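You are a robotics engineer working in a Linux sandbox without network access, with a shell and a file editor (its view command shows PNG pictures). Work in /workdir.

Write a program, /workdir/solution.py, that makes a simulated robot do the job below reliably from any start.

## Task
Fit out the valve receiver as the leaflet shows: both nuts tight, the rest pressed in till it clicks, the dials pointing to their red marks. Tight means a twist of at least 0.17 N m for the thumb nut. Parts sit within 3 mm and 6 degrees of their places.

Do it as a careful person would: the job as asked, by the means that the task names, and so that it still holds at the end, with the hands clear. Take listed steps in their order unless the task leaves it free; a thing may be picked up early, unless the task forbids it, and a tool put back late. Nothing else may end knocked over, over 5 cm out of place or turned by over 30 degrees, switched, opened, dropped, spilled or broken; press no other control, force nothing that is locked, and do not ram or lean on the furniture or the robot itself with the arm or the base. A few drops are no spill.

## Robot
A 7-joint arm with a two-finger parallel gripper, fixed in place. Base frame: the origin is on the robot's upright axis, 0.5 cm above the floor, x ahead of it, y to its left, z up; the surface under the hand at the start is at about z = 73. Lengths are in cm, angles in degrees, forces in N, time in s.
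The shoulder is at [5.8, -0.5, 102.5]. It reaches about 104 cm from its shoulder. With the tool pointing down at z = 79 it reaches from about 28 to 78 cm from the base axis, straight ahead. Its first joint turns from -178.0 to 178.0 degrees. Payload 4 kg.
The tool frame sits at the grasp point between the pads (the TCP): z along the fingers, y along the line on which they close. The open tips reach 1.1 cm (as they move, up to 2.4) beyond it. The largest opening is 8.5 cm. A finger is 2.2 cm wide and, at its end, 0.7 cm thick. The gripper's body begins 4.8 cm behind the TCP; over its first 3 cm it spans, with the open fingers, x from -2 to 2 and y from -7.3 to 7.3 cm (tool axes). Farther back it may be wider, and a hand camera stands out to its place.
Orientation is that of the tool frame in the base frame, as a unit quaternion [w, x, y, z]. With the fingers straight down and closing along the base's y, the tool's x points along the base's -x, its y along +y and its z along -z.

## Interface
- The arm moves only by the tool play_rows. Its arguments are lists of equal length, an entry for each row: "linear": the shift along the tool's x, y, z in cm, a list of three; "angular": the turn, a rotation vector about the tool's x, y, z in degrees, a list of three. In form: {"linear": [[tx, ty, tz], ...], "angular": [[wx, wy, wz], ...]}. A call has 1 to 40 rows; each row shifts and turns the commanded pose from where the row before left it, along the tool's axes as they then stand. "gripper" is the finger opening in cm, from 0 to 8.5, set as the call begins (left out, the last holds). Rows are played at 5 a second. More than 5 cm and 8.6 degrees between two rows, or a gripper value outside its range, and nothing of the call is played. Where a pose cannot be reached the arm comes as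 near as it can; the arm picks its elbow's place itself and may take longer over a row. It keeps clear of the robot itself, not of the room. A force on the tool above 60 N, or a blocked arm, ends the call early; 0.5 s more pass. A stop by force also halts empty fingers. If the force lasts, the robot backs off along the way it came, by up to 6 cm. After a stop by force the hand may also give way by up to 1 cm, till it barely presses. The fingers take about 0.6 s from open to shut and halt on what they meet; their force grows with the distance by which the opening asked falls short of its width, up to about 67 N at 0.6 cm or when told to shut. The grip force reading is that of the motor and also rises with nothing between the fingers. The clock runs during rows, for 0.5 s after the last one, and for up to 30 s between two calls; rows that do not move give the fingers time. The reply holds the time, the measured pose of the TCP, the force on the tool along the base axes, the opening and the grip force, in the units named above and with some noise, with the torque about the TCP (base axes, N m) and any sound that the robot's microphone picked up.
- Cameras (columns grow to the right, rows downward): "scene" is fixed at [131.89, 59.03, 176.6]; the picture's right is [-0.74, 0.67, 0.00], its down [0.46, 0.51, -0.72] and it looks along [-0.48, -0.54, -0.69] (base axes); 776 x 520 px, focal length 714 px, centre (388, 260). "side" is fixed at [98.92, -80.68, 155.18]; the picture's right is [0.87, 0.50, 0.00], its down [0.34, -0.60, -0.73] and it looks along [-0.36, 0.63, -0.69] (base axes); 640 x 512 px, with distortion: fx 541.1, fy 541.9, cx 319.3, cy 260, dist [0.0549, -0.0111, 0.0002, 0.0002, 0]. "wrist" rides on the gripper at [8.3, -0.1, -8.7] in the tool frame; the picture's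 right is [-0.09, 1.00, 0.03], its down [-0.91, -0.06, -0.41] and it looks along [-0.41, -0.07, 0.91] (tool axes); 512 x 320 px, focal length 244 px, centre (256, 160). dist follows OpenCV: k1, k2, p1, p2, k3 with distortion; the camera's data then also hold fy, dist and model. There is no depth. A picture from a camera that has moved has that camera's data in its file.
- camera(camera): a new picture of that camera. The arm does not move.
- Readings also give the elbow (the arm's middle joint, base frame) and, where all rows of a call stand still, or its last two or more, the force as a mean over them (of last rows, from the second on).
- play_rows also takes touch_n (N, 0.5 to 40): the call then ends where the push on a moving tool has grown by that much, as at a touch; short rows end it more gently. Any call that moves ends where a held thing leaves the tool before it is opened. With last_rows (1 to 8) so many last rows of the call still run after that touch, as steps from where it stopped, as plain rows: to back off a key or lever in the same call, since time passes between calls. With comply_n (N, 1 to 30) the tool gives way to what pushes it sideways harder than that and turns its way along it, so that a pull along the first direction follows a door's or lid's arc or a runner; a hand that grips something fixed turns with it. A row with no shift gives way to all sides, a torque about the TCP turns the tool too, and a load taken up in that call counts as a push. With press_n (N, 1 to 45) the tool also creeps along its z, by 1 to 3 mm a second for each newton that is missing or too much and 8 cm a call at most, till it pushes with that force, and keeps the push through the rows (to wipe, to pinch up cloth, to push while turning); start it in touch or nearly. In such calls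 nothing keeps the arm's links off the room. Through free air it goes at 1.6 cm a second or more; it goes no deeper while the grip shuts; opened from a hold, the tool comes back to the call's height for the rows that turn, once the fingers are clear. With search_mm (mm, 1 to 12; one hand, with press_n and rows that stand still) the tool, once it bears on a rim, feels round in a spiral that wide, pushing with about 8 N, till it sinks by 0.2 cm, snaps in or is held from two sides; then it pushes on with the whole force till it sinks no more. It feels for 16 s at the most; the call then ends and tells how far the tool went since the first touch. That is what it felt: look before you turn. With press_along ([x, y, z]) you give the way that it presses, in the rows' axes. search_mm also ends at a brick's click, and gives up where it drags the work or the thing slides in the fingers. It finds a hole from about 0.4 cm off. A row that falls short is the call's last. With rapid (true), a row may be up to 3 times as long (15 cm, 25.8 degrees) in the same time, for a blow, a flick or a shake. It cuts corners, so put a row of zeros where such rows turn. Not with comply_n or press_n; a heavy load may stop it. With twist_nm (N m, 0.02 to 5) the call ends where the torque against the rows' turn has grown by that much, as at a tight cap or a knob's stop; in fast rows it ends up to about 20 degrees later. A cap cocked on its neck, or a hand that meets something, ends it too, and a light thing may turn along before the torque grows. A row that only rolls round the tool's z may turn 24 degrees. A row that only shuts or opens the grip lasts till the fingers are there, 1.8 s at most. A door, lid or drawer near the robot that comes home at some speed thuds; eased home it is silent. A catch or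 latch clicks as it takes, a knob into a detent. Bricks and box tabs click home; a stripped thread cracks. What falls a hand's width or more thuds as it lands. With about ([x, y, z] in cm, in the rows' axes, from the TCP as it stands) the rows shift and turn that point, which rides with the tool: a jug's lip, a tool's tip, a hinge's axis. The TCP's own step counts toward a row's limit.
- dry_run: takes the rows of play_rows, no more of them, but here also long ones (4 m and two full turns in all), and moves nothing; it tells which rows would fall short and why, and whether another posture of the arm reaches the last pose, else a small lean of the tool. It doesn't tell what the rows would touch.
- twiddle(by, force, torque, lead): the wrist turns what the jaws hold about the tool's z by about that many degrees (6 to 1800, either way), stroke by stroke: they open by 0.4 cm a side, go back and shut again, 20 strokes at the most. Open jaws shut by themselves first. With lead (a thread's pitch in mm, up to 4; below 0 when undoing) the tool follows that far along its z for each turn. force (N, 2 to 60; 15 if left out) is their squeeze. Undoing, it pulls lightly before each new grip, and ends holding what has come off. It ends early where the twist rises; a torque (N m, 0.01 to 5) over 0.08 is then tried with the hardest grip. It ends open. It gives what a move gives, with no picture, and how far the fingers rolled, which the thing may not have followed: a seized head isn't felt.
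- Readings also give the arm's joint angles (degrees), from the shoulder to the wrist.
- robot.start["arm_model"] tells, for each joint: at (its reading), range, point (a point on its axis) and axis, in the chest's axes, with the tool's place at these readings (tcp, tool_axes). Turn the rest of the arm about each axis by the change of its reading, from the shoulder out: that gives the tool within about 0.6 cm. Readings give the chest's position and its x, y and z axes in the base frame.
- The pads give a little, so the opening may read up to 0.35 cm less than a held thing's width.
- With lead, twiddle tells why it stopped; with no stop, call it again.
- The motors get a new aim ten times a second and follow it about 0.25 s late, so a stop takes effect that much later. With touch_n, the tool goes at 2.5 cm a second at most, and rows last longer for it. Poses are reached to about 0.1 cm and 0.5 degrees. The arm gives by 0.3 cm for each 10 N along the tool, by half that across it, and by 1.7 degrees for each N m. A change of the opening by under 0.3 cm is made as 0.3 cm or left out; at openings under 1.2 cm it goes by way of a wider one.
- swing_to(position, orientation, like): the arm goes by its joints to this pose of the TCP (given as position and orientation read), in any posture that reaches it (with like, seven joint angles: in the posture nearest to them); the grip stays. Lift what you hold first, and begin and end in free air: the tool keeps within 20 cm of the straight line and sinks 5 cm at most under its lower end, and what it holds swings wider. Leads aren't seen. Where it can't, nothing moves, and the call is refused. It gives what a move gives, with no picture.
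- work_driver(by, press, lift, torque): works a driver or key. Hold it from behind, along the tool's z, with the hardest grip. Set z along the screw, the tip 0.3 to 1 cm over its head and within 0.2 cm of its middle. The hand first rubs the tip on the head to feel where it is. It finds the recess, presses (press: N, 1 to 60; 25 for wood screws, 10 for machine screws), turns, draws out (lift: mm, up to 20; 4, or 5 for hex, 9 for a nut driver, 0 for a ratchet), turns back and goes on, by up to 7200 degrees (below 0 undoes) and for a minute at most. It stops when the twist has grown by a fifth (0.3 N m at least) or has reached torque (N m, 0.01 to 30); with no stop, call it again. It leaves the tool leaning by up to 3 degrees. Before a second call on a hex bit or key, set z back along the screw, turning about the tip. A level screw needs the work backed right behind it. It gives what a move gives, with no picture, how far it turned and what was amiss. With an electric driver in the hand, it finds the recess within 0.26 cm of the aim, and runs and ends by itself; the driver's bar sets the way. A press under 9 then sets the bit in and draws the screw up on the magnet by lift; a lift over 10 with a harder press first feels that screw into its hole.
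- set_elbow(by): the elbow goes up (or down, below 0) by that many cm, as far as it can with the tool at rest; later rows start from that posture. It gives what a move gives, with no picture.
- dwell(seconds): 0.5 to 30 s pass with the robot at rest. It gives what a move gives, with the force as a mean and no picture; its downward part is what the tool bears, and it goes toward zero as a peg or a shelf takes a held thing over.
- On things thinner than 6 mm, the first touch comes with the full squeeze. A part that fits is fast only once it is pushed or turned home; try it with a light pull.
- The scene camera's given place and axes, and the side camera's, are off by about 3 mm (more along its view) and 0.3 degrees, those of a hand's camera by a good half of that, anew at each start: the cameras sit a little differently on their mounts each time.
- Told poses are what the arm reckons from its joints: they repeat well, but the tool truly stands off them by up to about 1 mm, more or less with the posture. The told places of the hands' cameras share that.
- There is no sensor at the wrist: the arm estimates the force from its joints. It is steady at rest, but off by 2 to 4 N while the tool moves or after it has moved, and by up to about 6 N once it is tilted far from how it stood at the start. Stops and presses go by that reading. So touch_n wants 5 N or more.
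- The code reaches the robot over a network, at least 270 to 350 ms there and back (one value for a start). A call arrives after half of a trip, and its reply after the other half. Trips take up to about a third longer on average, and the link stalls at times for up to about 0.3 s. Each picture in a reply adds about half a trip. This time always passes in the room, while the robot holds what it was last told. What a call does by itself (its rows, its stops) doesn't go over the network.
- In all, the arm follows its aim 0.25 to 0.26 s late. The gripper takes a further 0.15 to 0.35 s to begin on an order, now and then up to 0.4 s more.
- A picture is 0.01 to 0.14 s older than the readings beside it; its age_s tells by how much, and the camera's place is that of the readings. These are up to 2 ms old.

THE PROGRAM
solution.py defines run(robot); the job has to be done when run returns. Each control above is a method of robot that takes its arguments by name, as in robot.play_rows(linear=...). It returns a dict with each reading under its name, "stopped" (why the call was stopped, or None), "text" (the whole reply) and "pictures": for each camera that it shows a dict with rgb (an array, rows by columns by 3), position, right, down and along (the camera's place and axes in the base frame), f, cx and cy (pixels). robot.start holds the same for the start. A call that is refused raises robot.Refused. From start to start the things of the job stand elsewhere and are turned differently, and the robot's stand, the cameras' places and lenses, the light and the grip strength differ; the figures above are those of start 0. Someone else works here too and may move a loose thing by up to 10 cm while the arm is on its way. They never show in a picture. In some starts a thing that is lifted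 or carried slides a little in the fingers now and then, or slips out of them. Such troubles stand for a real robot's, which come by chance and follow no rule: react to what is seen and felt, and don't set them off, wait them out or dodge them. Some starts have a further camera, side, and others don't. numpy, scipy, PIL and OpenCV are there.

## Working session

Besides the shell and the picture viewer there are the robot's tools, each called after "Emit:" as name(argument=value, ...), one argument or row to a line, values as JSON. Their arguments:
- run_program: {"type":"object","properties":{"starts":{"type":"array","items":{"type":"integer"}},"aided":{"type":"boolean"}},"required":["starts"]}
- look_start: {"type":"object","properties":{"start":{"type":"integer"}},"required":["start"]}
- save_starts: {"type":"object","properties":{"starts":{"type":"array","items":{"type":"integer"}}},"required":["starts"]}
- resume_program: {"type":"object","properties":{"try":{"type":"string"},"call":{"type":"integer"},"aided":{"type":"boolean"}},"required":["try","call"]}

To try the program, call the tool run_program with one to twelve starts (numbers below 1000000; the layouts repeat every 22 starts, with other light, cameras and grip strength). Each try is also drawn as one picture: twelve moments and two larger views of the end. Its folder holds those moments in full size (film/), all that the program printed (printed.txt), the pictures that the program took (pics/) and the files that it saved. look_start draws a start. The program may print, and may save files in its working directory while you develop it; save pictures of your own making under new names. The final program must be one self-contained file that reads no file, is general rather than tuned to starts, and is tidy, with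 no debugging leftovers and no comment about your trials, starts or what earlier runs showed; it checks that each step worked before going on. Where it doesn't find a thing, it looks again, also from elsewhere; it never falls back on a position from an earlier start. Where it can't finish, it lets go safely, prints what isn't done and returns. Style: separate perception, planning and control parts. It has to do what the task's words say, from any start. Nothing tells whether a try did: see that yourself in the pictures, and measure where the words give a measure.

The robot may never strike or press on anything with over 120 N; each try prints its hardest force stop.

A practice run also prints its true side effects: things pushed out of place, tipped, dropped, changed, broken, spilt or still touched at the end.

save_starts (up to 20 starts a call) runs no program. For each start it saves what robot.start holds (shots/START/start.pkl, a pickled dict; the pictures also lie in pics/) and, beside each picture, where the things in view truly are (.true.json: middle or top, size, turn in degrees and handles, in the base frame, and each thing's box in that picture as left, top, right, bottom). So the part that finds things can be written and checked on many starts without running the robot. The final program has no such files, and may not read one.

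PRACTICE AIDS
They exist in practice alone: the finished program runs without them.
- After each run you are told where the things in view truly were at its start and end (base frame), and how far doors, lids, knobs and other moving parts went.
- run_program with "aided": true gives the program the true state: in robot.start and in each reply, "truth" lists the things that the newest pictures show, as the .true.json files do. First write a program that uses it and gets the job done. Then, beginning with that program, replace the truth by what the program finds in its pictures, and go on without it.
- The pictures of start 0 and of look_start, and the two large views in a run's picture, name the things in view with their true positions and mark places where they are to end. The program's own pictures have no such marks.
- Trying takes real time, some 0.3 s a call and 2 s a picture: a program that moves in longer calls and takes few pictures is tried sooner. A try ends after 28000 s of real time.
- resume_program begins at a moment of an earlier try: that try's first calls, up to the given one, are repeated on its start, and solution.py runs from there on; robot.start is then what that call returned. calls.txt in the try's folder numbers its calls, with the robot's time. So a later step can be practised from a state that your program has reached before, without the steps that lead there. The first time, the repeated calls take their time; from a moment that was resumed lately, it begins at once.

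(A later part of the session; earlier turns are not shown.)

```bash
cd /workdir && wc -l src/*.py && diff -r src tmp/src_run028 | head -60
```

```text
   296 src/10_geometry.py
   234 src/20_models.py
   323 src/30_vision.py
   562 src/40_perception.py
   177 src/50_space.py
   392 src/55_transfers.py
    43 src/58_groping.py
   266 src/60_control.py
   128 src/65_scout.py
   360 src/70_job.py
   118 src/90_dbg.py
  2899 total
diff -r src/40_perception.py tmp/src_run028/40_perception.py
139,141c139
<         tipped = angle_between(fit.pose.axis, hold.expected.axis) / hold.doubt
<         shifted = norm(fit.pose(hold.expected.inverse(hold.contact)) - hold.contact)
<         return quality(part.shape, as_seen, views) - min(0.016 * tipped, 0.2) - 0.1 * shifted, fit.pose
---
>         return quality(part.shape, as_seen, views) - 0.002 * angle_between(fit.pose.axis, hold.expected.axis), fit.pose
```

```bash
cd /workdir && cat src/58_groping.py && cat dev/build.py && cat dev/lint.py
```

```text
ENTERED = 0.2    # how far a part has to sink to count as in its holes


class Groping:
    """Chooses where to try next for holes that a part has missed.

    A spot is a shift along the camera's line of sight, one across it, and a turn.
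    """
    SPOTS = np.moveaxis(np.mgrid[-28:29, -20:21, -14:15], 0, -1) * [0.025, 0.025, 1]

    def __init__(self, kind, sight, doubt):
        self.sight = sight
        self.spread = doubt * np.array([0.1 if sight[2] < -0.35 else 0.2, 0.05, 3.5 if kind in VALVES else 0.5 * kind.play + 0.01])
        self.slack = np.array([0.09, 0.09, 1.5 * kind.play + 0.01])
        self.hints, self.untried = 0, 1
        self.drifts, self.heights = [], {}

    def hint(self, spot, seen, weight):
        """Notes where the camera puts a part that stands on the surface at a spot.

        The camera errs most along its line of sight, so the height that it gives tells of its error.
        """
        sight = self.sight
        error = np.clip(seen[2] * sight[2] * norm(sight[:2]) / (sight[2] ** 2 + 0.06), -0.5, 0.5)
        holes = (spot - seen) * [1, 1, 0] + X * error
        self.hints += weight * (1 + ((self.SPOTS - holes) / self.spread) ** 2 / 3).prod(-1) ** -2

    def missed(self, aimed, reached, height):
        """Notes a try: where it was aimed, and where and how low the part got when it was pressed."""
        self.drifts.append(reached - aimed)
        self.heights[tuple(aimed)] = height
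        for spot in (aimed, reached):
            self.untried *= 1 - 0.6 * np.exp(-norm((self.SPOTS - spot) / self.slack) ** 4)

    def next_spot(self, surface):
        """A spot where the part turns out to have sunk below the surface, or else the likeliest one."""
        lowest = min(self.heights, key=self.heights.get)
        if self.heights[lowest] < surface - ENTERED:
            return np.array(lowest)
        likeliest = gaussian_filter(self.hints * self.untried, self.slack / [0.05, 0.05, 2]).argmax()
        return self.SPOTS.reshape(-1, 3)[likeliest] - np.mean(self.drifts, 0) / 2
"""python dev/build.py [final] [extra files appended]"""
import glob,sys
final='final' in sys.argv
text=''
for f in sorted(glob.glob('/workdir/src/*.py'))+[a for a in sys.argv[1:] if a.endswith('.py')]:
    if final and 'dbg' in f:continue
    text+=''.join(l for l in open(f) if not(final and '#dbg' in l))
compile(text,'solution.py','exec');open('/workdir/solution.py','w').write(text);print(text.count('\n'),'lines')
import ast,builtins,symtable,re,collections
src=open('/workdir/solution.py').read()
top=symtable.symtable(src,'s','exec');defined={s.get_name() for s in top.get_symbols() if s.is_assigned() or s.is_imported()}|set(dir(builtins))
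def walk(t):
    for s in t.get_symbols():
        if s.is_global() and s.is_referenced() and s.get_name() not in defined:print('undefined',s.get_name(),'in',t.get_name())
    for c in t.get_children():walk(c)
walk(top)
T=ast.parse(src);words=collections.Counter(re.findall(r'\w+',src))
known=set()
for n in ast.walk(T):
    if isinstance(n,(ast.FunctionDef,ast.ClassDef)):
        known.add(n.name)
        if words[n.name]<2 and not n.name.startswith('__'):print('unused def',n.name)
    if isinstance(n,ast.Attribute) and isinstance(n.ctx,ast.Store):known.add(n.attr)
    if isinstance(n,ast.Name) and isinstance(n.ctx,ast.Store):
        known.add(n.id)
        if words[n.id]<2:print('unused name',n.id)
    if isinstance(n,ast.alias) and words[(n.asname or n.name)]<2:print('unused import',n.name)
import numpy as np,cv2
from scipy.spatial.transform import Rotation
for o in(np,np.ndarray,np.linalg,np.random,cv2,Rotation,list,dict,str,np.maximum,np.random.Generator):known|=set(dir(o))
print('odd attrs',{n.attr for n in ast.walk(T) if isinstance(n,ast.Attribute) and n.attr not in known})
print('long lines',[i+1 for i,l in enumerate(src.split('\n')) if len(l)>130 and '#dbg' not in l][:20])
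```

```bash
cd /workdir && python dev/build.py final && python dev/lint.py && awk 'length>130{print FILENAME": "FNR": "$0}' solution.py && cat src/70_job.py
```

```text
2723 lines
odd attrs {'Refused', 'equations', 'swing_to', 'query', 'play_rows'}
long lines [1618, 1668, 1669, 1988]
solution.py: 1618:         """Grips that close along lines (pinch, axis, cost) on all that is within a breadth of them, the tool leaning about each."""
solution.py: 1668:         lines += [(replace(pinch, point=pinch.point + 0.4 * part.pose.R[2]), axis, cost + 2) for pinch, axis, cost in lines if loose]
solution.py: 1669:         return cls.along(part, lines, -part.pose.R[2], (0, -14, 14, -28, 28, -42, 42, -52, 52, -62, 62), 360, 1.7 if loose else 1.05)
solution.py: 1988:         self.spread = doubt * np.array([0.1 if sight[2] < -0.35 else 0.2, 0.05, 3.5 if kind in VALVES else 0.5 * kind.play + 0.01])


# ======================================================================================
# Control: the job
# ======================================================================================

SNAP_FORCES = (12, 20, 30, 40, 45, 45, 55)
SILENT_FORCES = {NUT: (), TRANSFORMER: (10,)}    # for the parts that do not click
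MOST_EFFORT = 21     # attempts at one part; an impasse counts as three


class Fitter:
    """Fits the parts in the leaflet's order."""

    def __init__(self, robot):
        self.hand, self.bench = Hand(robot), Bench()
        self.scout = Scout(self.hand, self.bench)

    def planner(self, part, without=()):
        return Planner(self.hand.arm, self.bench.without(without), part, self.hand.hold)

    def hover(self, stance):
        """Brings the hand, opened if it is empty, over a stance."""
        hand = self.hand
        if hand.hold:
            above = stance.tool.shifted(Z * HOVER)
        else:
            above = backed(stance.tool, stance.back).shifted(way_out(stance.tool) * HOVER)
            hand.grip(stance.opening)
        hand.travel(self.scout.room(), above, stance.wrist_way)

    def grasp(self, part, stance):
        """Closes the fingers on a part; gently where they get little of a light one, which a hard grip would shoot out."""
        hand, planned = self.hand, stance.hold
        part.tried.append(stance.tool)
        self.hover(stance)
        part.pose, view = stance.part, hand.look()
        there = self.bench.confirm(part, view)
        log('hover shift', part.pose.t - stance.part.t)  #dbg
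        report(self, 'hover', [view], part)  #dbg
        if not there:
            raise Trouble("it has moved")
        arrived = hand.reach_in(part.pose @ planned.pose.inverse, stance.back)
        in_hand = hand.tool.inverse @ part.pose
        if arrived and planned.cost > POOR_GRIP and part.kind not in (TRANSFORMER, HORN):
            hand.clasp(planned.width)
        elif arrived:
            hand.grip(0)
        log('width', hand.opening, 'for', planned.width, 'arrived', arrived)  #dbg
        if not (arrived and 0.5 < hand.opening < planned.width + 0.6):
            hand.release(stance)
            raise Trouble("the fingers did not get hold of it")
        hold = Hold(in_hand, planned.contact, hand.opening + 0.1, np.inf, in_hand)
        if (firm := squeezed(part, hold)) and abs(hold.width - planned.width) < 0.5:
            hold.cost, hold.expected, hold.doubt = planned.cost, firm, 0.8
        hand.part, hand.hold = part, hold

    def take(self, part, stance):
        hand = self.hand
        log('plan', 'direct' if stance.direct else 'relay', '%.1f' % stance.cost, 'lean', angle_between(stance.tool.axis, -Z).round(), stance.hold.contact, stance.opening, part.kind.name, 'back', stance.back)  #dbg
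        self.grasp(part, stance)
        for tool in self.scout.room().lifting(hand.tool, hand.opening, part):
            if not hand.feel_to(tool, 0.5, 25):
                hand.release(stance)
                raise Trouble("it does not come away")
        view = hand.look()
        refit_hold(part, hand.hold, view)
        report(self, 'lifted', [view], part)  #dbg

    def lay_down(self, part, stance):
        """Leaves the held part on the ground or in a holder; it stays in the hand if it misses the holder."""
        hand = self.hand
        if not self.bench.holder_at(part.kind, stance.part):
            self.hover(stance)
            hand.feel_to(stance.tool.shifted(Z * 0.05), 0.4, 7)
            hand.release(stance)
        elif (holder := self.line_up(part, stance)) and self.insert(part, holder):
            hand.release(stance)

    def put_away(self, taken):
        """Empties the hand: at a place that suits the next grip, else at any free one, else where the part came from."""
        hand, part = self.hand, self.hand.part
        for anyhow in (False, False, False, True, True):
            if hand.hold and (stance := self.planner(part).laying_down(anyhow) or anyhow and taken):
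                log('laying %.1f' % stance.cost, 'anyhow' * anyhow, 'back' * (stance is taken), stance.part.t, stance.part.R[2])  #dbg
                with suppress(Trouble):
                    self.lay_down(part, stance)
                if hand.hold:
                    part.tried.append(stance.tool)
        if hand.hold:
            hand.feel_to(hand.tool.shifted(Z * (self.bench.table - hand.tool.t[2])), 0.4, 7)
            hand.release()

    def line_up(self, part, stance):
        """Brings the held part just over a seat or holder; returns the pose of that, or None if the plan no longer holds."""
        hand, bench, hold, place = self.hand, self.bench, self.hand.hold, stance.part.t
        on_base = bench.base(place).inverse @ stance.part
        self.hover(stance)
        for height in (0.8, 0.25):
            view = hand.look()
            _, slid = refit_hold(part, hold, view)
            steady = self.scout.follow([view], place) and not slid and np.isfinite(hold.cost)
            report(self, 'seat', [view], part)  #dbg
            if not steady:
                return None
            seat = bench.base(place) @ on_base
            hand.move(seat.shifted(seat.axis * (part.depth + height)) @ hold.pose.inverse, 0.5, 4, gripper=0)
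        return seat

    def see_miss(self, part, on_base, mouth):
        """Where the camera sees the held part's foot, pressed on a seat, from the seat's mouth; None if the part has tipped."""
        hand, bench = self.hand, self.bench
        view, hold = hand.look(), replace(hand.hold, expected=hand.hold.pose)
        mark, _ = refit_hold(part, hold, view)
        (bench.refit_cabinet if bench.over_cabinet(mouth.t) else bench.refit_board)([view], mouth.t)
        report(self, 'stuck', [view], part)  #dbg
        if mark > FOUND and angle_between(hold.pose.axis, hand.hold.pose.axis) > 6:
            hand.hold = replace(hold, expected=hold.pose)
            return None
        seat, foot = bench.base(mouth.t) @ on_base, Z * part.shape.bounds[0]
        return (part.pose(foot) - seat(foot + Z * part.depth)) @ mouth.R

    def insert(self, part, seat, forces=()):
        """Lowers the held part into a seat, trying spot after spot, and presses it; returns whether it found the holes."""
        def tool_at(spot, height):
            return (seat @ Pose(turn(Z * spot[2]))).shifted(mouth([*spot[:2], height]) - seat.t) @ hand.hold.pose.inverse

        hand, spot, landings = self.hand, np.zeros(3), [-0.2]
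        on_base = self.bench.base(seat.t).inverse @ seat
        sight = (seat.t - hand.tool(hand.mount.true.t)) @ seat.R
        groping = Groping(part.kind, unit(sight), min(1 + 0.5 * part.misses, 2.5))
        mouth, hand.clicked = seat @ Pose(turn(Z * heading(sight)), Z * part.depth), False
        top, hand.hold.doubt = tool_at(spot, 0.2), Hold.doubt
        for poke in range(12):
            way_down = rows_between(top, tool_at(spot, -part.depth - 0.3), 0.12, 1)
            hand.play(rows_between(hand.tool, top, 0.3, 3) + [STILL] + way_down, touch_n=11)
            press, landing = Press(hand, Pose(seat.R, part.pose.t)), mouth.inverse(part.pose.t)[2]
            surface = max(landings[-1], landing)
            at = mouth.inverse(part.pose.t)  #dbg
            if not hand.clicked and landing > surface - ENTERED:
                press.wiggle(part.kind.play)
            reached = mouth.inverse(part.pose.t)
            log('poke', spot, at, reached, 'elev %.0f' % (angle_between(sight, Z) - 90))  #dbg
            if hand.clicked or reached[2] <= surface - ENTERED:
                if self.bench.parts.index(part) in FORCE_PUSH: forces = ()  #dbg
                press.drive(forces)
                return True
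            seen = self.see_miss(part, on_base, mouth)
            log('seen', seen)  #dbg
            if seen is None:
                break
            if not poke:
                groping.hint(spot, Z * landing, 1)
            groping.hint(reached, seen, 0.5)
            groping.missed(spot, np.r_[reached[:2], spot[2]], reached[2])
            landings.append(landing)
            spot = groping.next_spot(landing)
            top = tool_at(spot, surface + 0.35)
            hand.move(hand.tool.shifted(seat.axis * 1.6), 0.55)
        else:
            part.misses += 1
            if part.misses % 2 == 0:    # the part is to be laid down and measured anew
                hand.hold.cost = np.inf
        hand.move(hand.tool.shifted(seat.axis * HOVER))
        return False

    def may_let_go(self, part):
        """Whether the held part is in its seat after a press.

        A part that has not clicked is left to be pressed from above; the first time only if it is well in.
        """
        hand, bench, hold = self.hand, self.bench, self.hand.hold
        if bench.parts.index(part) in FORCE_PUSH: return True  #dbg
        part.presses += 1
        log('eased', bench.misfit(part).t, turn_vector(bench.misfit(part).R))  #dbg
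        if hand.clicked:
            return True
        slide = max(-bench.misfit(part).t[2], 0)
        hold.expected = hold.pose @ Pose(t=Z * slide)
        view = hand.look()
        refit_hold(part, hold, view)
        bench.refit_cabinet([view], part.pose.t)
        log('noclick misfit', bench.misfit(part).t, turn_vector(bench.misfit(part).R))  #dbg
        report(self, 'noclick', [view], part)  #dbg
        if slide > 1 or part.kind is HORN or not bench.is_in_seat(part):
            return False
        return bench.misfit(part).t[2] < 0.55 * part.depth or part.kind in SILENT_FORCES or part.presses > 1

    def seat(self, part, stance):
        """One try at getting the held part into its seat."""
        hand = self.hand
        if not (seat := self.line_up(part, stance)):
            return
        part.tried.append(stance.tool)
        if not self.insert(part, seat, SILENT_FORCES.get(part.kind, SNAP_FORCES)):
            return self.scout.check_cabinet(seat.t)
        if not self.may_let_go(part):
            hand.move(hand.tool.shifted(seat.axis * HOVER), 0.5)
            raise Trouble("it did not go home")
        hand.release(stance)
        part.settle(hand.clicked)
        part.tried.clear()
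        view = hand.look()
        self.bench.refit_cabinet([view], seat.t)
        report(self, 'done', [view], part)  #dbg

    def fetch(self, part):
        """Takes a loose part and seats it or, if it cannot be held well for that, lays it down elsewhere."""
        blind = self.bench.hides_turn(part)
        taken = self.planner(part).taking(aside=blind)
        if not taken:
            if part.effort > 2:
                self.make_room(part)
            raise Impasse("there is no way to take it")
        if blind:
            taken.hold.cost = np.inf
        try:
            self.take(part, taken)
            for _ in range(3):
                if not (stance := self.hand.hold and self.planner(part).seating(taken)):
                    break
                log('seating %.1f' % stance.cost, 'lean', angle_between(stance.tool.axis, -Z).round())  #dbg
                self.seat(part, stance)
        finally:
            self.put_away(taken)

    def make_room(self, part):
        """Frees a part that cannot be taken: lays aside a neighbour that is in the way, or pushes the part along."""
        neighbours = self.bench.neighbours(part, 8)
        for other in neighbours if self.planner(part, neighbours).taking() else ():
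            self.scout.inspect(other)
            if taken := self.planner(other).taking(aside=True):
                try:
                    return self.take(other, taken)
                finally:
                    self.put_away(taken)
        if raking := part.pose and self.planner(part).raking():
            self.rake(*raking)
            part.pose = part.pose.shifted(raking[2])

    def rake(self, tool, wrist_way, shift):
        hand = self.hand
        log('!rake', shift)  #dbg
        hand.grip(0)
        hand.travel(self.scout.room(), tool.shifted(Z * HOVER), wrist_way)
        if hand.feel_to(tool, 0.4, 7):
            hand.feel_to(tool.shifted(shift), 0.3, 10)
        hand.move(hand.arm.raised(hand.tool, HOVER), 1.0)

    def tighten(self, nut):
        """Runs a nut down its stud, stroke by stroke, until it is tight."""
        hand, bench = self.hand, self.bench
        stance, span = self.planner(nut).stroke()
        log('stroke %.1f' % stance.cost, span, 'lean', angle_between(stance.tool.axis, -Z).round(), stance.hold.contact)  #dbg
        if not stance:
            raise Impasse("there is no way to turn it")
        stance.opening = min(stance.opening, stance.hold.width + 0.9)
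        on_cabinet = (bench.cabinet.inverse @ stance.tool).shifted(Z * 0.25)
        nut.tried.append(stance.tool)
        self.hover(stance)
        if not self.scout.follow([hand.look()], stance.part.t):
            raise Trouble("the cabinet has moved")
        try:
            if not hand.reach_in(bench.cabinet @ on_cabinet, stance.back):
                raise Trouble("the fingers did not get round it")
            nut.done = hand.screw_down(bench.cabinet @ on_cabinet, stance, span)
        finally:
            hand.release(stance)
        report(self, 'done',  #dbg
        self.scout.check_cabinet(stance.part.t)
        , nut)  #dbg

    def set_dial(self, dial):
        """Checks that a dial points to its mark, and turns it there if it does not."""
        hand, bench = self.hand, self.bench
        dial.pose = bench.seat(dial)
        views = self.scout.close_views(dial)
        _, dial.pose = bench.sharpen(dial, dial.pose, views, bench.screens(dial, dial.middle))
        error = heading(bench.misfit(dial).R[:, 0])
        log('!dial error %.1f' % error)  #dbg
        report(self, 'dial', views, dial)  #dbg
        dial.done = abs(error) < 3
        if not dial.done and (stance := self.planner(dial).goal.best()):
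            self.grasp(dial, stance)
            hand.orbit(hand.tool.inverse @ bench.seat(dial), -error, 2, twist_nm=0.5)
            hand.release(stance)

    def push_home(self, part):
        """Presses with the shut fingers on a part that is in its seat but not home."""
        hand = self.hand
        if not (stance := self.planner(part).pushing()):
            raise Impasse("there is no way to press it")
        part.tried.append(stance.tool)
        self.hover(stance)
        hand.clicked = False
        hand.feel_to(stance.tool.shifted(-0.3 * Z), 0.2, 8)
        Press(hand, Pose(self.bench.cabinet.R, hand.tool(stance.hold.contact))).drive(SILENT_FORCES.get(part.kind, SNAP_FORCES))
        log('!pushed', hand.tool.t - stance.tool.t, 'lean', angle_between(stance.tool.axis, -Z).round())  #dbg
        part.settle(hand.clicked or hand.tool.t[2] < stance.tool.t[2] + 0.15)
        hand.move(hand.tool.shifted(Z * HOVER), 1.0)

    def advance(self, part):
        """Looks how a part stands, and does the next thing that it needs."""
        if part.kind is DIAL and part.home:
            return self.set_dial(part)
        self.scout.inspect(part)
        part.seated = self.bench.is_in_seat(part) and part.kind is not HORN
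        if not part.seated:
            return self.fetch(part)
        log('!in seat', self.bench.misfit(part).t)  #dbg
        if part.kind is NUT:
            return self.tighten(part)
        if part.kind is TRANSFORMER and self.bench.misfit(part).t[2] < 0.5:
            part.done = True
        else:
            self.push_home(part)

    def attempt(self, part):
        part.effort += 1
        mark(self, part, part.effort)  #dbg
        try:
            self.advance(part)
        except Trouble as trouble:
            log('TROUBLE', trouble)  #dbg
            part.trouble = str(trouble)
            part.effort += 2 * isinstance(trouble, Impasse)
        except Exception:  #dbg
            import traceback; log('!CRASH', traceback.format_exc()); part.effort += 4  #dbg

    def work(self):
        """Does the steps in order. Within a step, a part that gives trouble waits for the others."""
        self.scout.survey()
        for n, part in enumerate(self.bench.parts): part.done = bool(ONLY) and n not in ONLY  #dbg
        parts = iter(self.bench.parts)
        for step in [[next(parts) for _ in step] for step in STEPS]:
            while pending := [part for part in step if not part.done and part.effort < MOST_EFFORT]:
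                self.attempt(min(pending, key=lambda part: part.effort // 3))

    def withdraw(self):
        """Leaves the hand empty and well above the bench."""
        hand = self.hand
        with suppress(Trouble):
            if hand.hold:
                hand.release()
            hand.move(hand.arm.raised(hand.tool, max(self.bench.table + 32 - hand.tool.t[2], 0)))


def run(robot):
    robot = Spy(robot)  #dbg
    fitter = Fitter(robot)
    try:
        fitter.work()
    except Trouble as trouble:
        print(f"Nothing is fitted: {trouble}.")
    except Capped:  #dbg
        return print('CAPPED', sum(part.done for part in fitter.bench.parts))  #dbg
    fitter.withdraw()
    for part in fitter.bench.parts:
        if not part.done:
            print(f"The {part.kind.name} is not done: {part.trouble}.")
```

```bash
cd /workdir && cat src/90_dbg.py && cat src/60_control.py
```

```text
import os, time, pickle, builtins
np.set_printoptions(precision=2, suppress=True, linewidth=220, legacy='1.25')
_DBG = dict(file=None, truth=None, calls=0, time=0.0, n=0)


def log(*a):
    if _DBG['file']:
        builtins.print(*a, file=_DBG['file'], flush=True)


CAP, WALL_CAP, ONLY, FORCE_PUSH = 4200, 7200, (), ()


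class Capped(BaseException):
    pass


class Spy:
    KNOWN = ('text', 'time', 'position', 'orientation', 'contact_force', 'torque', 'grip_width', 'grasp_force', 'joint angles', 'elbow',
             'chest position', 'chest axes', 'truth', 'pictures', "joints allow a turn about the tool's z of", 'mean force')

    def __init__(self, robot):
        self._r, self.start, self.Refused = robot, robot.start, robot.Refused
        _DBG['file'] = open('log.txt', 'w')
        _DBG['t0'] = time.time()

    def __getattr__(self, name):
        def call(**k):
            if _DBG['time'] > CAP or time.time() - _DBG['t0'] > WALL_CAP:
                raise Capped
            short = {a: (np.round(b, 2).tolist() if not isinstance(b, (str, bool)) else b) for a, b in k.items() if a not in ('linear', 'angular', 'position', 'orientation', 'like', 'press_along', 'about')}
            if 'linear' in k:
                short = dict(n=len(k['linear']), d=np.sum(k['linear'], 0).round(2).tolist(), **short)
            try:
                r = getattr(self._r, name)(**k)
            except self.Refused as e:
                log('   .', name, 'REFUSED', e)
                raise
            finally:
                _DBG['calls'] += 1
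            if r.get('truth'):
                _DBG['truth'] = r['truth']
            if name != 'camera' and 'position' in r:
                _DBG['time'] = r['time']
                ex = {a: (b.split(';')[0] if isinstance(b, str) else b) for a, b in r.items() if a not in self.KNOWN and b is not None and not a.startswith('stopped in')}
                if 'like' in k and np.abs(np.array(k['like']) - r['joint angles']).max() > 8:
                    ex['WANTED'] = np.round(k['like'])
                log('   .', _DBG['calls'], r['time'], name[:5], short, 'p', r['position'], 'F', r.get('mean force', r['contact_force']), 'T', r['torque'], 'g', r['grip_width'], r['grasp_force'],
                    'q', np.round(r['joint angles']).astype(int).tolist(), ex or '')
            return r
        return call


def truth_of(part):
    key = {'orange coil': 'orange', 'green coil': 'green', 'pilot light': 'pilot', 'thumb nut': 'nut'}.get(part.kind.name, part.kind.name)
    ts = [t for t in _DBG['truth'] or [] if key in t['name']]
    if not ts or part.pose is None:
        return ''
    t = min(ts, key=lambda t: norm(t['centre'] - part.middle))
    return f"true-est {np.array(t['centre']) - part.middle} tilt {t['tilt']}/{angle_between(part.pose.axis, Z):.0f} yaw {t['yaw']}/{heading(part.pose.R[:, 0]):.0f}"


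def overlay(view, items, centre=None, half=None, out=400):
    if centre is not None:
        u = view.project(np.array(centre)); k = out / 2 / (half * view.focal / norm(centre - view.camera.t)); off = out / 2 - k * u; size = (out, out)
    else:
        k, off, size = 1, np.zeros(2), tuple(map(int, view.size))
    im = cv2.warpAffine(view.rgb[..., ::-1].copy(), np.array([[k, 0, off[0]], [0, k, off[1]]], float), size, flags=cv2.INTER_CUBIC)
    for n, (sh, po) in enumerate(items):
        t = Tracing(sh, po, view, items[:1] if n else ())
        for a, b in zip(view.project(po(t.points - t.spans * .2)) * k + off, view.project(po(t.points + t.spans * .2)) * k + off):
            if max(abs(a).max(), abs(b).max()) < 5000:
                cv2.line(im, tuple((a * 16).astype(int)), tuple((b * 16).astype(int)), (0, 255, 0) if n else (255, 0, 255), 1, cv2.LINE_AA, 4)
    return im


def plain(view):
    return dict(rgb=view.rgb, f=view.focal, centre=view.centre, camera=(view.camera.R, view.camera.t), opening=view.opening,
                tool=(view.tool.R, view.tool.t) if hasattr(view, 'tool') else None)


def state(fitter):
    B = fitter.bench
    return dict(scale=B.scale, table=B.table, cloth=B.cloth, table_outline=B.table_outline, seats=[p.seated for p in B.parts],
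                poses=[p and (p.R, p.t) for p in [B.board, B.cabinet, B.leaflet] + [p.pose for p in B.parts]],
                mount=[(m.R, m.t) for m in (fitter.hand.mount.told, fitter.hand.mount.true)], joints=fitter.hand.joints, shoulder=fitter.hand.arm.shoulder)


def report(fitter, tag, views, part=None):
    if not _DBG['file']:
        return
    B = fitter.bench
    _DBG['n'] += 1
    name = f"d{_DBG['n']:03d}_{tag}" + ('_' + part.kind.name.replace(' ', '') if part else '')
    if part is None:
        for p in B.parts:
            log('  ', p.kind.name, 'q %.2f' % p.quality, truth_of(p))
        ims = [overlay(v, B.screens()) for v in views]
        ims += [ims[0] * 0] * (-len(ims) % 3)
        im = np.vstack([np.hstack(ims[k:k + 3]) for k in range(0, len(ims), 3)])
    elif part.pose is None:
        log(name, 'not found')
        im = np.hstack([overlay(v, []) for v in views])
    else:
        log(name, 'q %.2f' % quality(part.shape, part.pose, views, B.screens(part, part.middle)), truth_of(part))
        im = np.hstack([overlay(v, [(part.shape, part.pose), (B.cabinet_shape, B.cabinet), (B.holder_shape, B.board)], part.middle, part.shape.radius + 2.5) for v in views])
    cv2.imwrite(name + '.jpg', im)
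    with open('views.pkl', 'ab') as f:
        pickle.dump(dict(name=name, part=part and B.parts.index(part), state=state(fitter), truth=_DBG['truth'],
                         views=[{**plain(v), 'rgb': cv2.imencode('.jpg', v.rgb, [cv2.IMWRITE_JPEG_QUALITY, 96, cv2.IMWRITE_JPEG_SAMPLING_FACTOR, cv2.IMWRITE_JPEG_SAMPLING_FACTOR_444])[1]} for v in views]), f)


def mark(fitter, part, attempt):
    log(f"== {part.kind.name} attempt {attempt} call {_DBG['calls']} t {_DBG['time']:.0f} cpu {time.process_time():.0f} wall {time.time() - _DBG['t0']:.0f}")
    with open('states.pkl', 'ab') as f:
        pickle.dump((_DBG['calls'], state(fitter)), f)


# ======================================================================================
# Control: moving the hand
# ======================================================================================


class Trouble(Exception):
    """A step that did not work."""


class Impasse(Trouble):
    """A step that is unlikely to work when it is simply tried again."""


def rows_between(start, goal, step, angle):
    """The shifts and turns, in the tool's axes, of rows that lead evenly from one pose to another."""
    spin = turn_vector(start.R.T @ goal.R)
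    count = int(max(norm(goal.t - start.t) / step, norm(spin) / angle)) + 1
    return [((goal.t - start.t) / count @ start.R @ R, spin / count)
            for R in turn(np.outer(np.arange(count) / count, spin))]


STILL = (0 * Z, 0 * Z)
SLACK = 5        # N; a grip force below this holds nothing
TIGHT = 0.2      # N m; what is asked of a nut, and a margin for the reading
THREAD = 2600    # more than the turn that runs a nut down its stud


class Hand:
    """The robot's controls, and what it last reported."""

    def __init__(self, robot):
        self.robot, self.arm = robot, Arm(robot.start)
        self.part = self.hold = None
        self.clicked = False
        self.read(robot.start)
        told = self.tool.inverse @ View(self.picture("wrist")).camera
        self.mount = Mount(told, told)

    def read(self, reply):
        self.tool = Pose(Rotation.from_quat(np.roll(reply["orientation"], -1)).as_matrix(), reply["position"])
        self.joints = np.array(reply["joint angles"])
        self.opening, self.squeeze = reply["grip_width"], reply["grasp_force"]
        self.force = np.array(reply.get("mean force", reply["contact_force"]))
        self.torque = np.array(reply["torque"])
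        self.listen(reply)

    def note(self, reply):
        """Takes in the reply to a move and checks the hold; returns why the move was stopped, or an empty text."""
        self.read(reply)
        if self.hold:
            part = self.part
            part.pose = self.tool @ self.hold.pose
            if self.opening < 0.5:
                part.last_seen, part.pose = (part.last_seen + 3 * part.middle) / 4, None
                self.part = self.hold = None
                raise Trouble("it slipped out of the fingers")
            if self.squeeze < SLACK:
                self.grip(0)
            part.last_seen = part.middle
        return reply.get("stopped") or ""

    def listen(self, reply):
        self.clicked |= any(sound in str(reply.get("heard")) for sound in ("snap", "click"))

    def picture(self, camera):
        reply = self.robot.camera(camera=camera)
        self.listen(reply)
        return reply["pictures"][camera]

    def look(self):
        return View(self.picture("wrist"), self.mount, self.opening)

    def play(self, rows, **options):
        """Plays rows; returns why they were stopped, or an empty text."""
        options = {name: np.asarray(value).tolist() for name, value in options.items()}
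        for begin in range(0, len(rows), 40):
            linear, angular = np.swapaxes(rows[begin:begin + 40], 0, 1).tolist()
            try:
                reply = self.robot.play_rows(linear=linear, angular=angular, **options)
            except self.robot.Refused as refusal:
                raise Trouble(f"a move was refused: {refusal}") from None
            if stopped := self.note(reply):
                return stopped
        return ""

    def move(self, goal, step=3.0, angle=8.0, **options):
        """Moves straight to a pose. A stop for a thing that has left the fingers is no reason to stay."""
        for _ in range(3):
            stopped = self.play(rows_between(self.tool, goal, step, angle), **options)
            if "left the tool" not in stopped:
                break
        return stopped

    def feel_to(self, goal, step, force):
        """Moves to a pose unless something is in the way; returns whether it got there."""
        return not self.move(goal, step, touch_n=force) or norm(goal.t - self.tool.t) < step

    def grip(self, opening):
        self.play([STILL] * 2, gripper=np.clip(opening, 0, 8.5))

    def clasp(self, width):
        """Closes the fingers on something of about this width, but no harder than is needed to carry it."""
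        for opening in np.arange(width - 0.3, 0.1, -0.31):
            self.grip(opening)
            if self.squeeze > 3 * SLACK:
                break

    def release(self, stance=None):
        """Opens the fingers as far as the stance allows and draws them off the part."""
        self.part = self.hold = None
        self.grip(stance.opening if stance else self.opening + 1)
        if stance and stance.back:
            self.move(backed(self.tool, stance.back), 1.0)
        self.move(self.tool.shifted(way_out(self.tool) * HOVER), 1.0)

    def reach_in(self, tool, back):
        """Brings the open fingers from above round a part; returns whether they got there."""
        return all(self.feel_to(backed(tool, distance), 0.4, 7) for distance in sorted({back, 0}, reverse=True))

    def orbit(self, centre, angle, step, **options):
        """Turns about the z axis of a pose in the tool frame."""
        count = int(abs(angle) / step - 0.01) + 1
        return self.play([(0 * Z, centre.axis * angle / count)] * count, about=centre.t, **options)

    def moment(self, point):
        """The torque on the tool, in the base's axes, about a point in the tool frame."""
        return self.torque - np.cross(self.tool.R @ point, self.force) / 100

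    def wind(self, start, stance, span, step, limit):
        """Gives a nut one clockwise stroke and goes back to the start; returns the angle and the twist that the nut bore."""
        centre = stance.hold.pose
        self.grip(0)
        if abs(self.opening - stance.hold.width) > 0.5:
            raise Trouble("it is not between the fingers")
        if self.orbit(centre, -span, step, twist_nm=limit):
            self.orbit(centre, -4, 2)
        loaded = self.moment(centre.t)
        self.grip(stance.opening)
        borne = (loaded - self.moment(centre.t)) @ (self.tool @ centre).axis
        turned = wrap(heading(((self.tool @ centre).inverse @ start @ centre).R[:, 0]) - 90) + 90
        log('NUT turned %.0f borne %.2f' % (turned, borne), (start @ centre).inverse((self.tool @ centre).t))  #dbg
        self.orbit(centre, turned, 20, rapid=True)
        if norm(self.tool.t - start.t) > 0.04:
            self.move(start)
        return turned, borne

    def screw_down(self, start, stance, span):
        """Turns a nut stroke by stroke; returns whether it came to a halt and bore the full twist again and again."""
        limit, total, borne, proofs = 0.25, 0, 0, []
        for _ in range(80):
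            turned, borne = self.wind(start, stance, span, 4 if proofs or borne > TIGHT else 8, limit)
            total += turned
            if borne > TIGHT and (turned < min(span, 30) or total > THREAD):
                proofs.append(min(borne, 0.5))
            elif turned >= min(span - 2, 30):
                proofs.clear()
            if borne <= TIGHT and turned < span - 2:
                limit = min(limit + 0.05, 0.5)
            if sum(proofs) > 0.8 or total > THREAD + 700:
                break
        return sum(proofs) > 0.8

    def swing(self, joints, halvings=3):
        """Goes to a posture by the joints; in shorter legs where the robot finds no way, and at last by rows."""
        goal = self.arm.chain(joints[None])[2][0]
        try:
            stopped = self.note(self.robot.swing_to(
                position=goal.t.tolist(), like=joints.tolist(),
                orientation=np.roll(Rotation.from_matrix(goal.R).as_quat(), 1).tolist()))
        except self.robot.Refused:
            if halvings:
                self.swing((self.joints + joints) / 2, halvings - 1)
                return self.swing(joints, halvings - 1)
            log('!swing by rows')  #dbg
            stopped = self.move(goal)
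        if "left the tool" in stopped and halvings:
            self.swing(joints, halvings - 1)
        elif stopped:
            raise Trouble(f"the arm was stopped on its way: {stopped}")

    def travel(self, room, goal, wrist_way):
        """Goes up as far as needed, swings over the goal and comes down to it, feeling its way."""
        load = self.hold.pose(self.part.shape.skin(0.8)[0]) if self.hold else np.empty((0, 3))
        for _ in range(4):
            route = room.route(self.tool, self.joints, goal, wrist_way, self.opening, load)
            if route and norm(route[0].t - self.tool.t) < 0.5:
                break
            self.move(route[0] if route else self.arm.raised(self.tool, 5))
        else:
            raise Trouble("no clear way for the arm")
        for joints in room.swing_legs(self.joints, route[1]):
            self.swing(joints)
        if norm(goal.t - self.tool.t) > 0.5 and not self.feel_to(goal, 1.0, 12):
            self.move(self.arm.raised(self.tool, HOVER))
            raise Trouble("the hand was stopped on its way down")


class Press:
    """A push along the z axis of a pose.

    The arm gives under the load, so it is led the other way by as much. It turns with a part that binds in its seat.
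    Offsets are pairs of a shift and a turn.
    """

    def __init__(self, hand, place):
        self.hand, self.place, self.start = hand, place, hand.tool
        self.foot, self.axis = hand.tool.inverse(place.t), place.axis @ hand.tool.R
        self.idle_force, self.idle_moment = hand.force, hand.moment(self.foot)
        self.sideways = np.eye(3) - np.outer(place.axis, place.axis)
        self.give = np.array([0.008 * unit((place.t - hand.arm.shoulder) @ self.sideways), 0 * Z])    # per N
        self.force, (self.lead, self.eased) = 0, np.zeros((2, 2, 3))

    def offset(self):
        tool = self.hand.tool
        return np.array([(tool(self.foot) - self.place.t) @ self.sideways, turn_vector(tool.R @ self.start.R.T)])

    def bear(self, force, rows=(STILL,) * 3):
        """Pushes with a force; past what the robot can keep up by itself, by aiming deeper. A stop takes the push off."""
        lead = self.eased - self.give * force
        step, options = (lead - self.lead) / 3 @ self.hand.tool.R, dict(press_n=force, press_along=-self.axis)
        if force > 45:
            step[0], options = step[0] - self.axis * 0.085 * (force - self.force) / 3, {}
        stopped = self.hand.play([step] * 3 + list(rows), about=self.foot, **options)
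        self.force, self.lead = (0, self.offset()) if stopped else (force, lead)

    def measure_give(self):
        shift = 0.035 * (self.hand.force - self.idle_force)
        given = (self.offset() - [shift, 0 * Z] - self.lead) @ self.sideways
        self.give = np.clip(given / self.force, [[-0.025], [-0.12]], [[0.025], [0.12]])

    def ease(self):
        """Lets the next push turn the way that the part is being twisted or tilted; returns whether it is twisted."""
        moment = self.hand.moment(self.foot) - self.idle_moment
        twist, tilt = moment @ self.place.axis, moment @ self.sideways
        binds = abs(twist) > 0.28
        self.eased[1] += binds * np.clip(5 * twist, -2.5, 2.5) * self.place.axis
        self.eased[1] += np.clip(5 * (norm(tilt) - 0.3), 0, 1.5) * unit(tilt)
        log('moment', moment, 'eased', self.eased[1])  #dbg
        return binds

    def wiggle(self, angle):
        """Presses lightly and turns to and fro, so that pins on the rims of their holes slide in."""
        rows = [(0 * Z, self.axis * angle / 3 * way) for way in np.repeat([1, -1, -1, 1, 0] if angle else [0], 3)]
        for _ in range(3):
            self.bear(14, rows)
            if self.hand.clicked or not self.ease():
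                break
        self.place = Pose(self.place.R, self.hand.tool(self.foot))

    def drive(self, forces):
        """Presses with one force after the other until there is a click, and eases off again."""
        hand = self.hand
        for force in (force for force in forces if force >= self.force):
            if hand.clicked or self.place.inverse(hand.tool(self.foot))[2] < -2:
                break
            for stage in [*range(self.force + 15, force - 14, 15), force]:
                self.bear(stage)
            if self.force and not hand.clicked:
                self.measure_give()
                self.ease()
            log('pressed', force, self.place.inverse(hand.tool(self.foot)), self.offset()[1], hand.force - self.idle_force, 'lead', self.lead.ravel())  #dbg
        if self.force:
            self.bear(3)
        log('CLICK' if hand.clicked else 'NO CLICK', self.place.inverse(hand.tool(self.foot)), self.offset()[1])  #dbg
```

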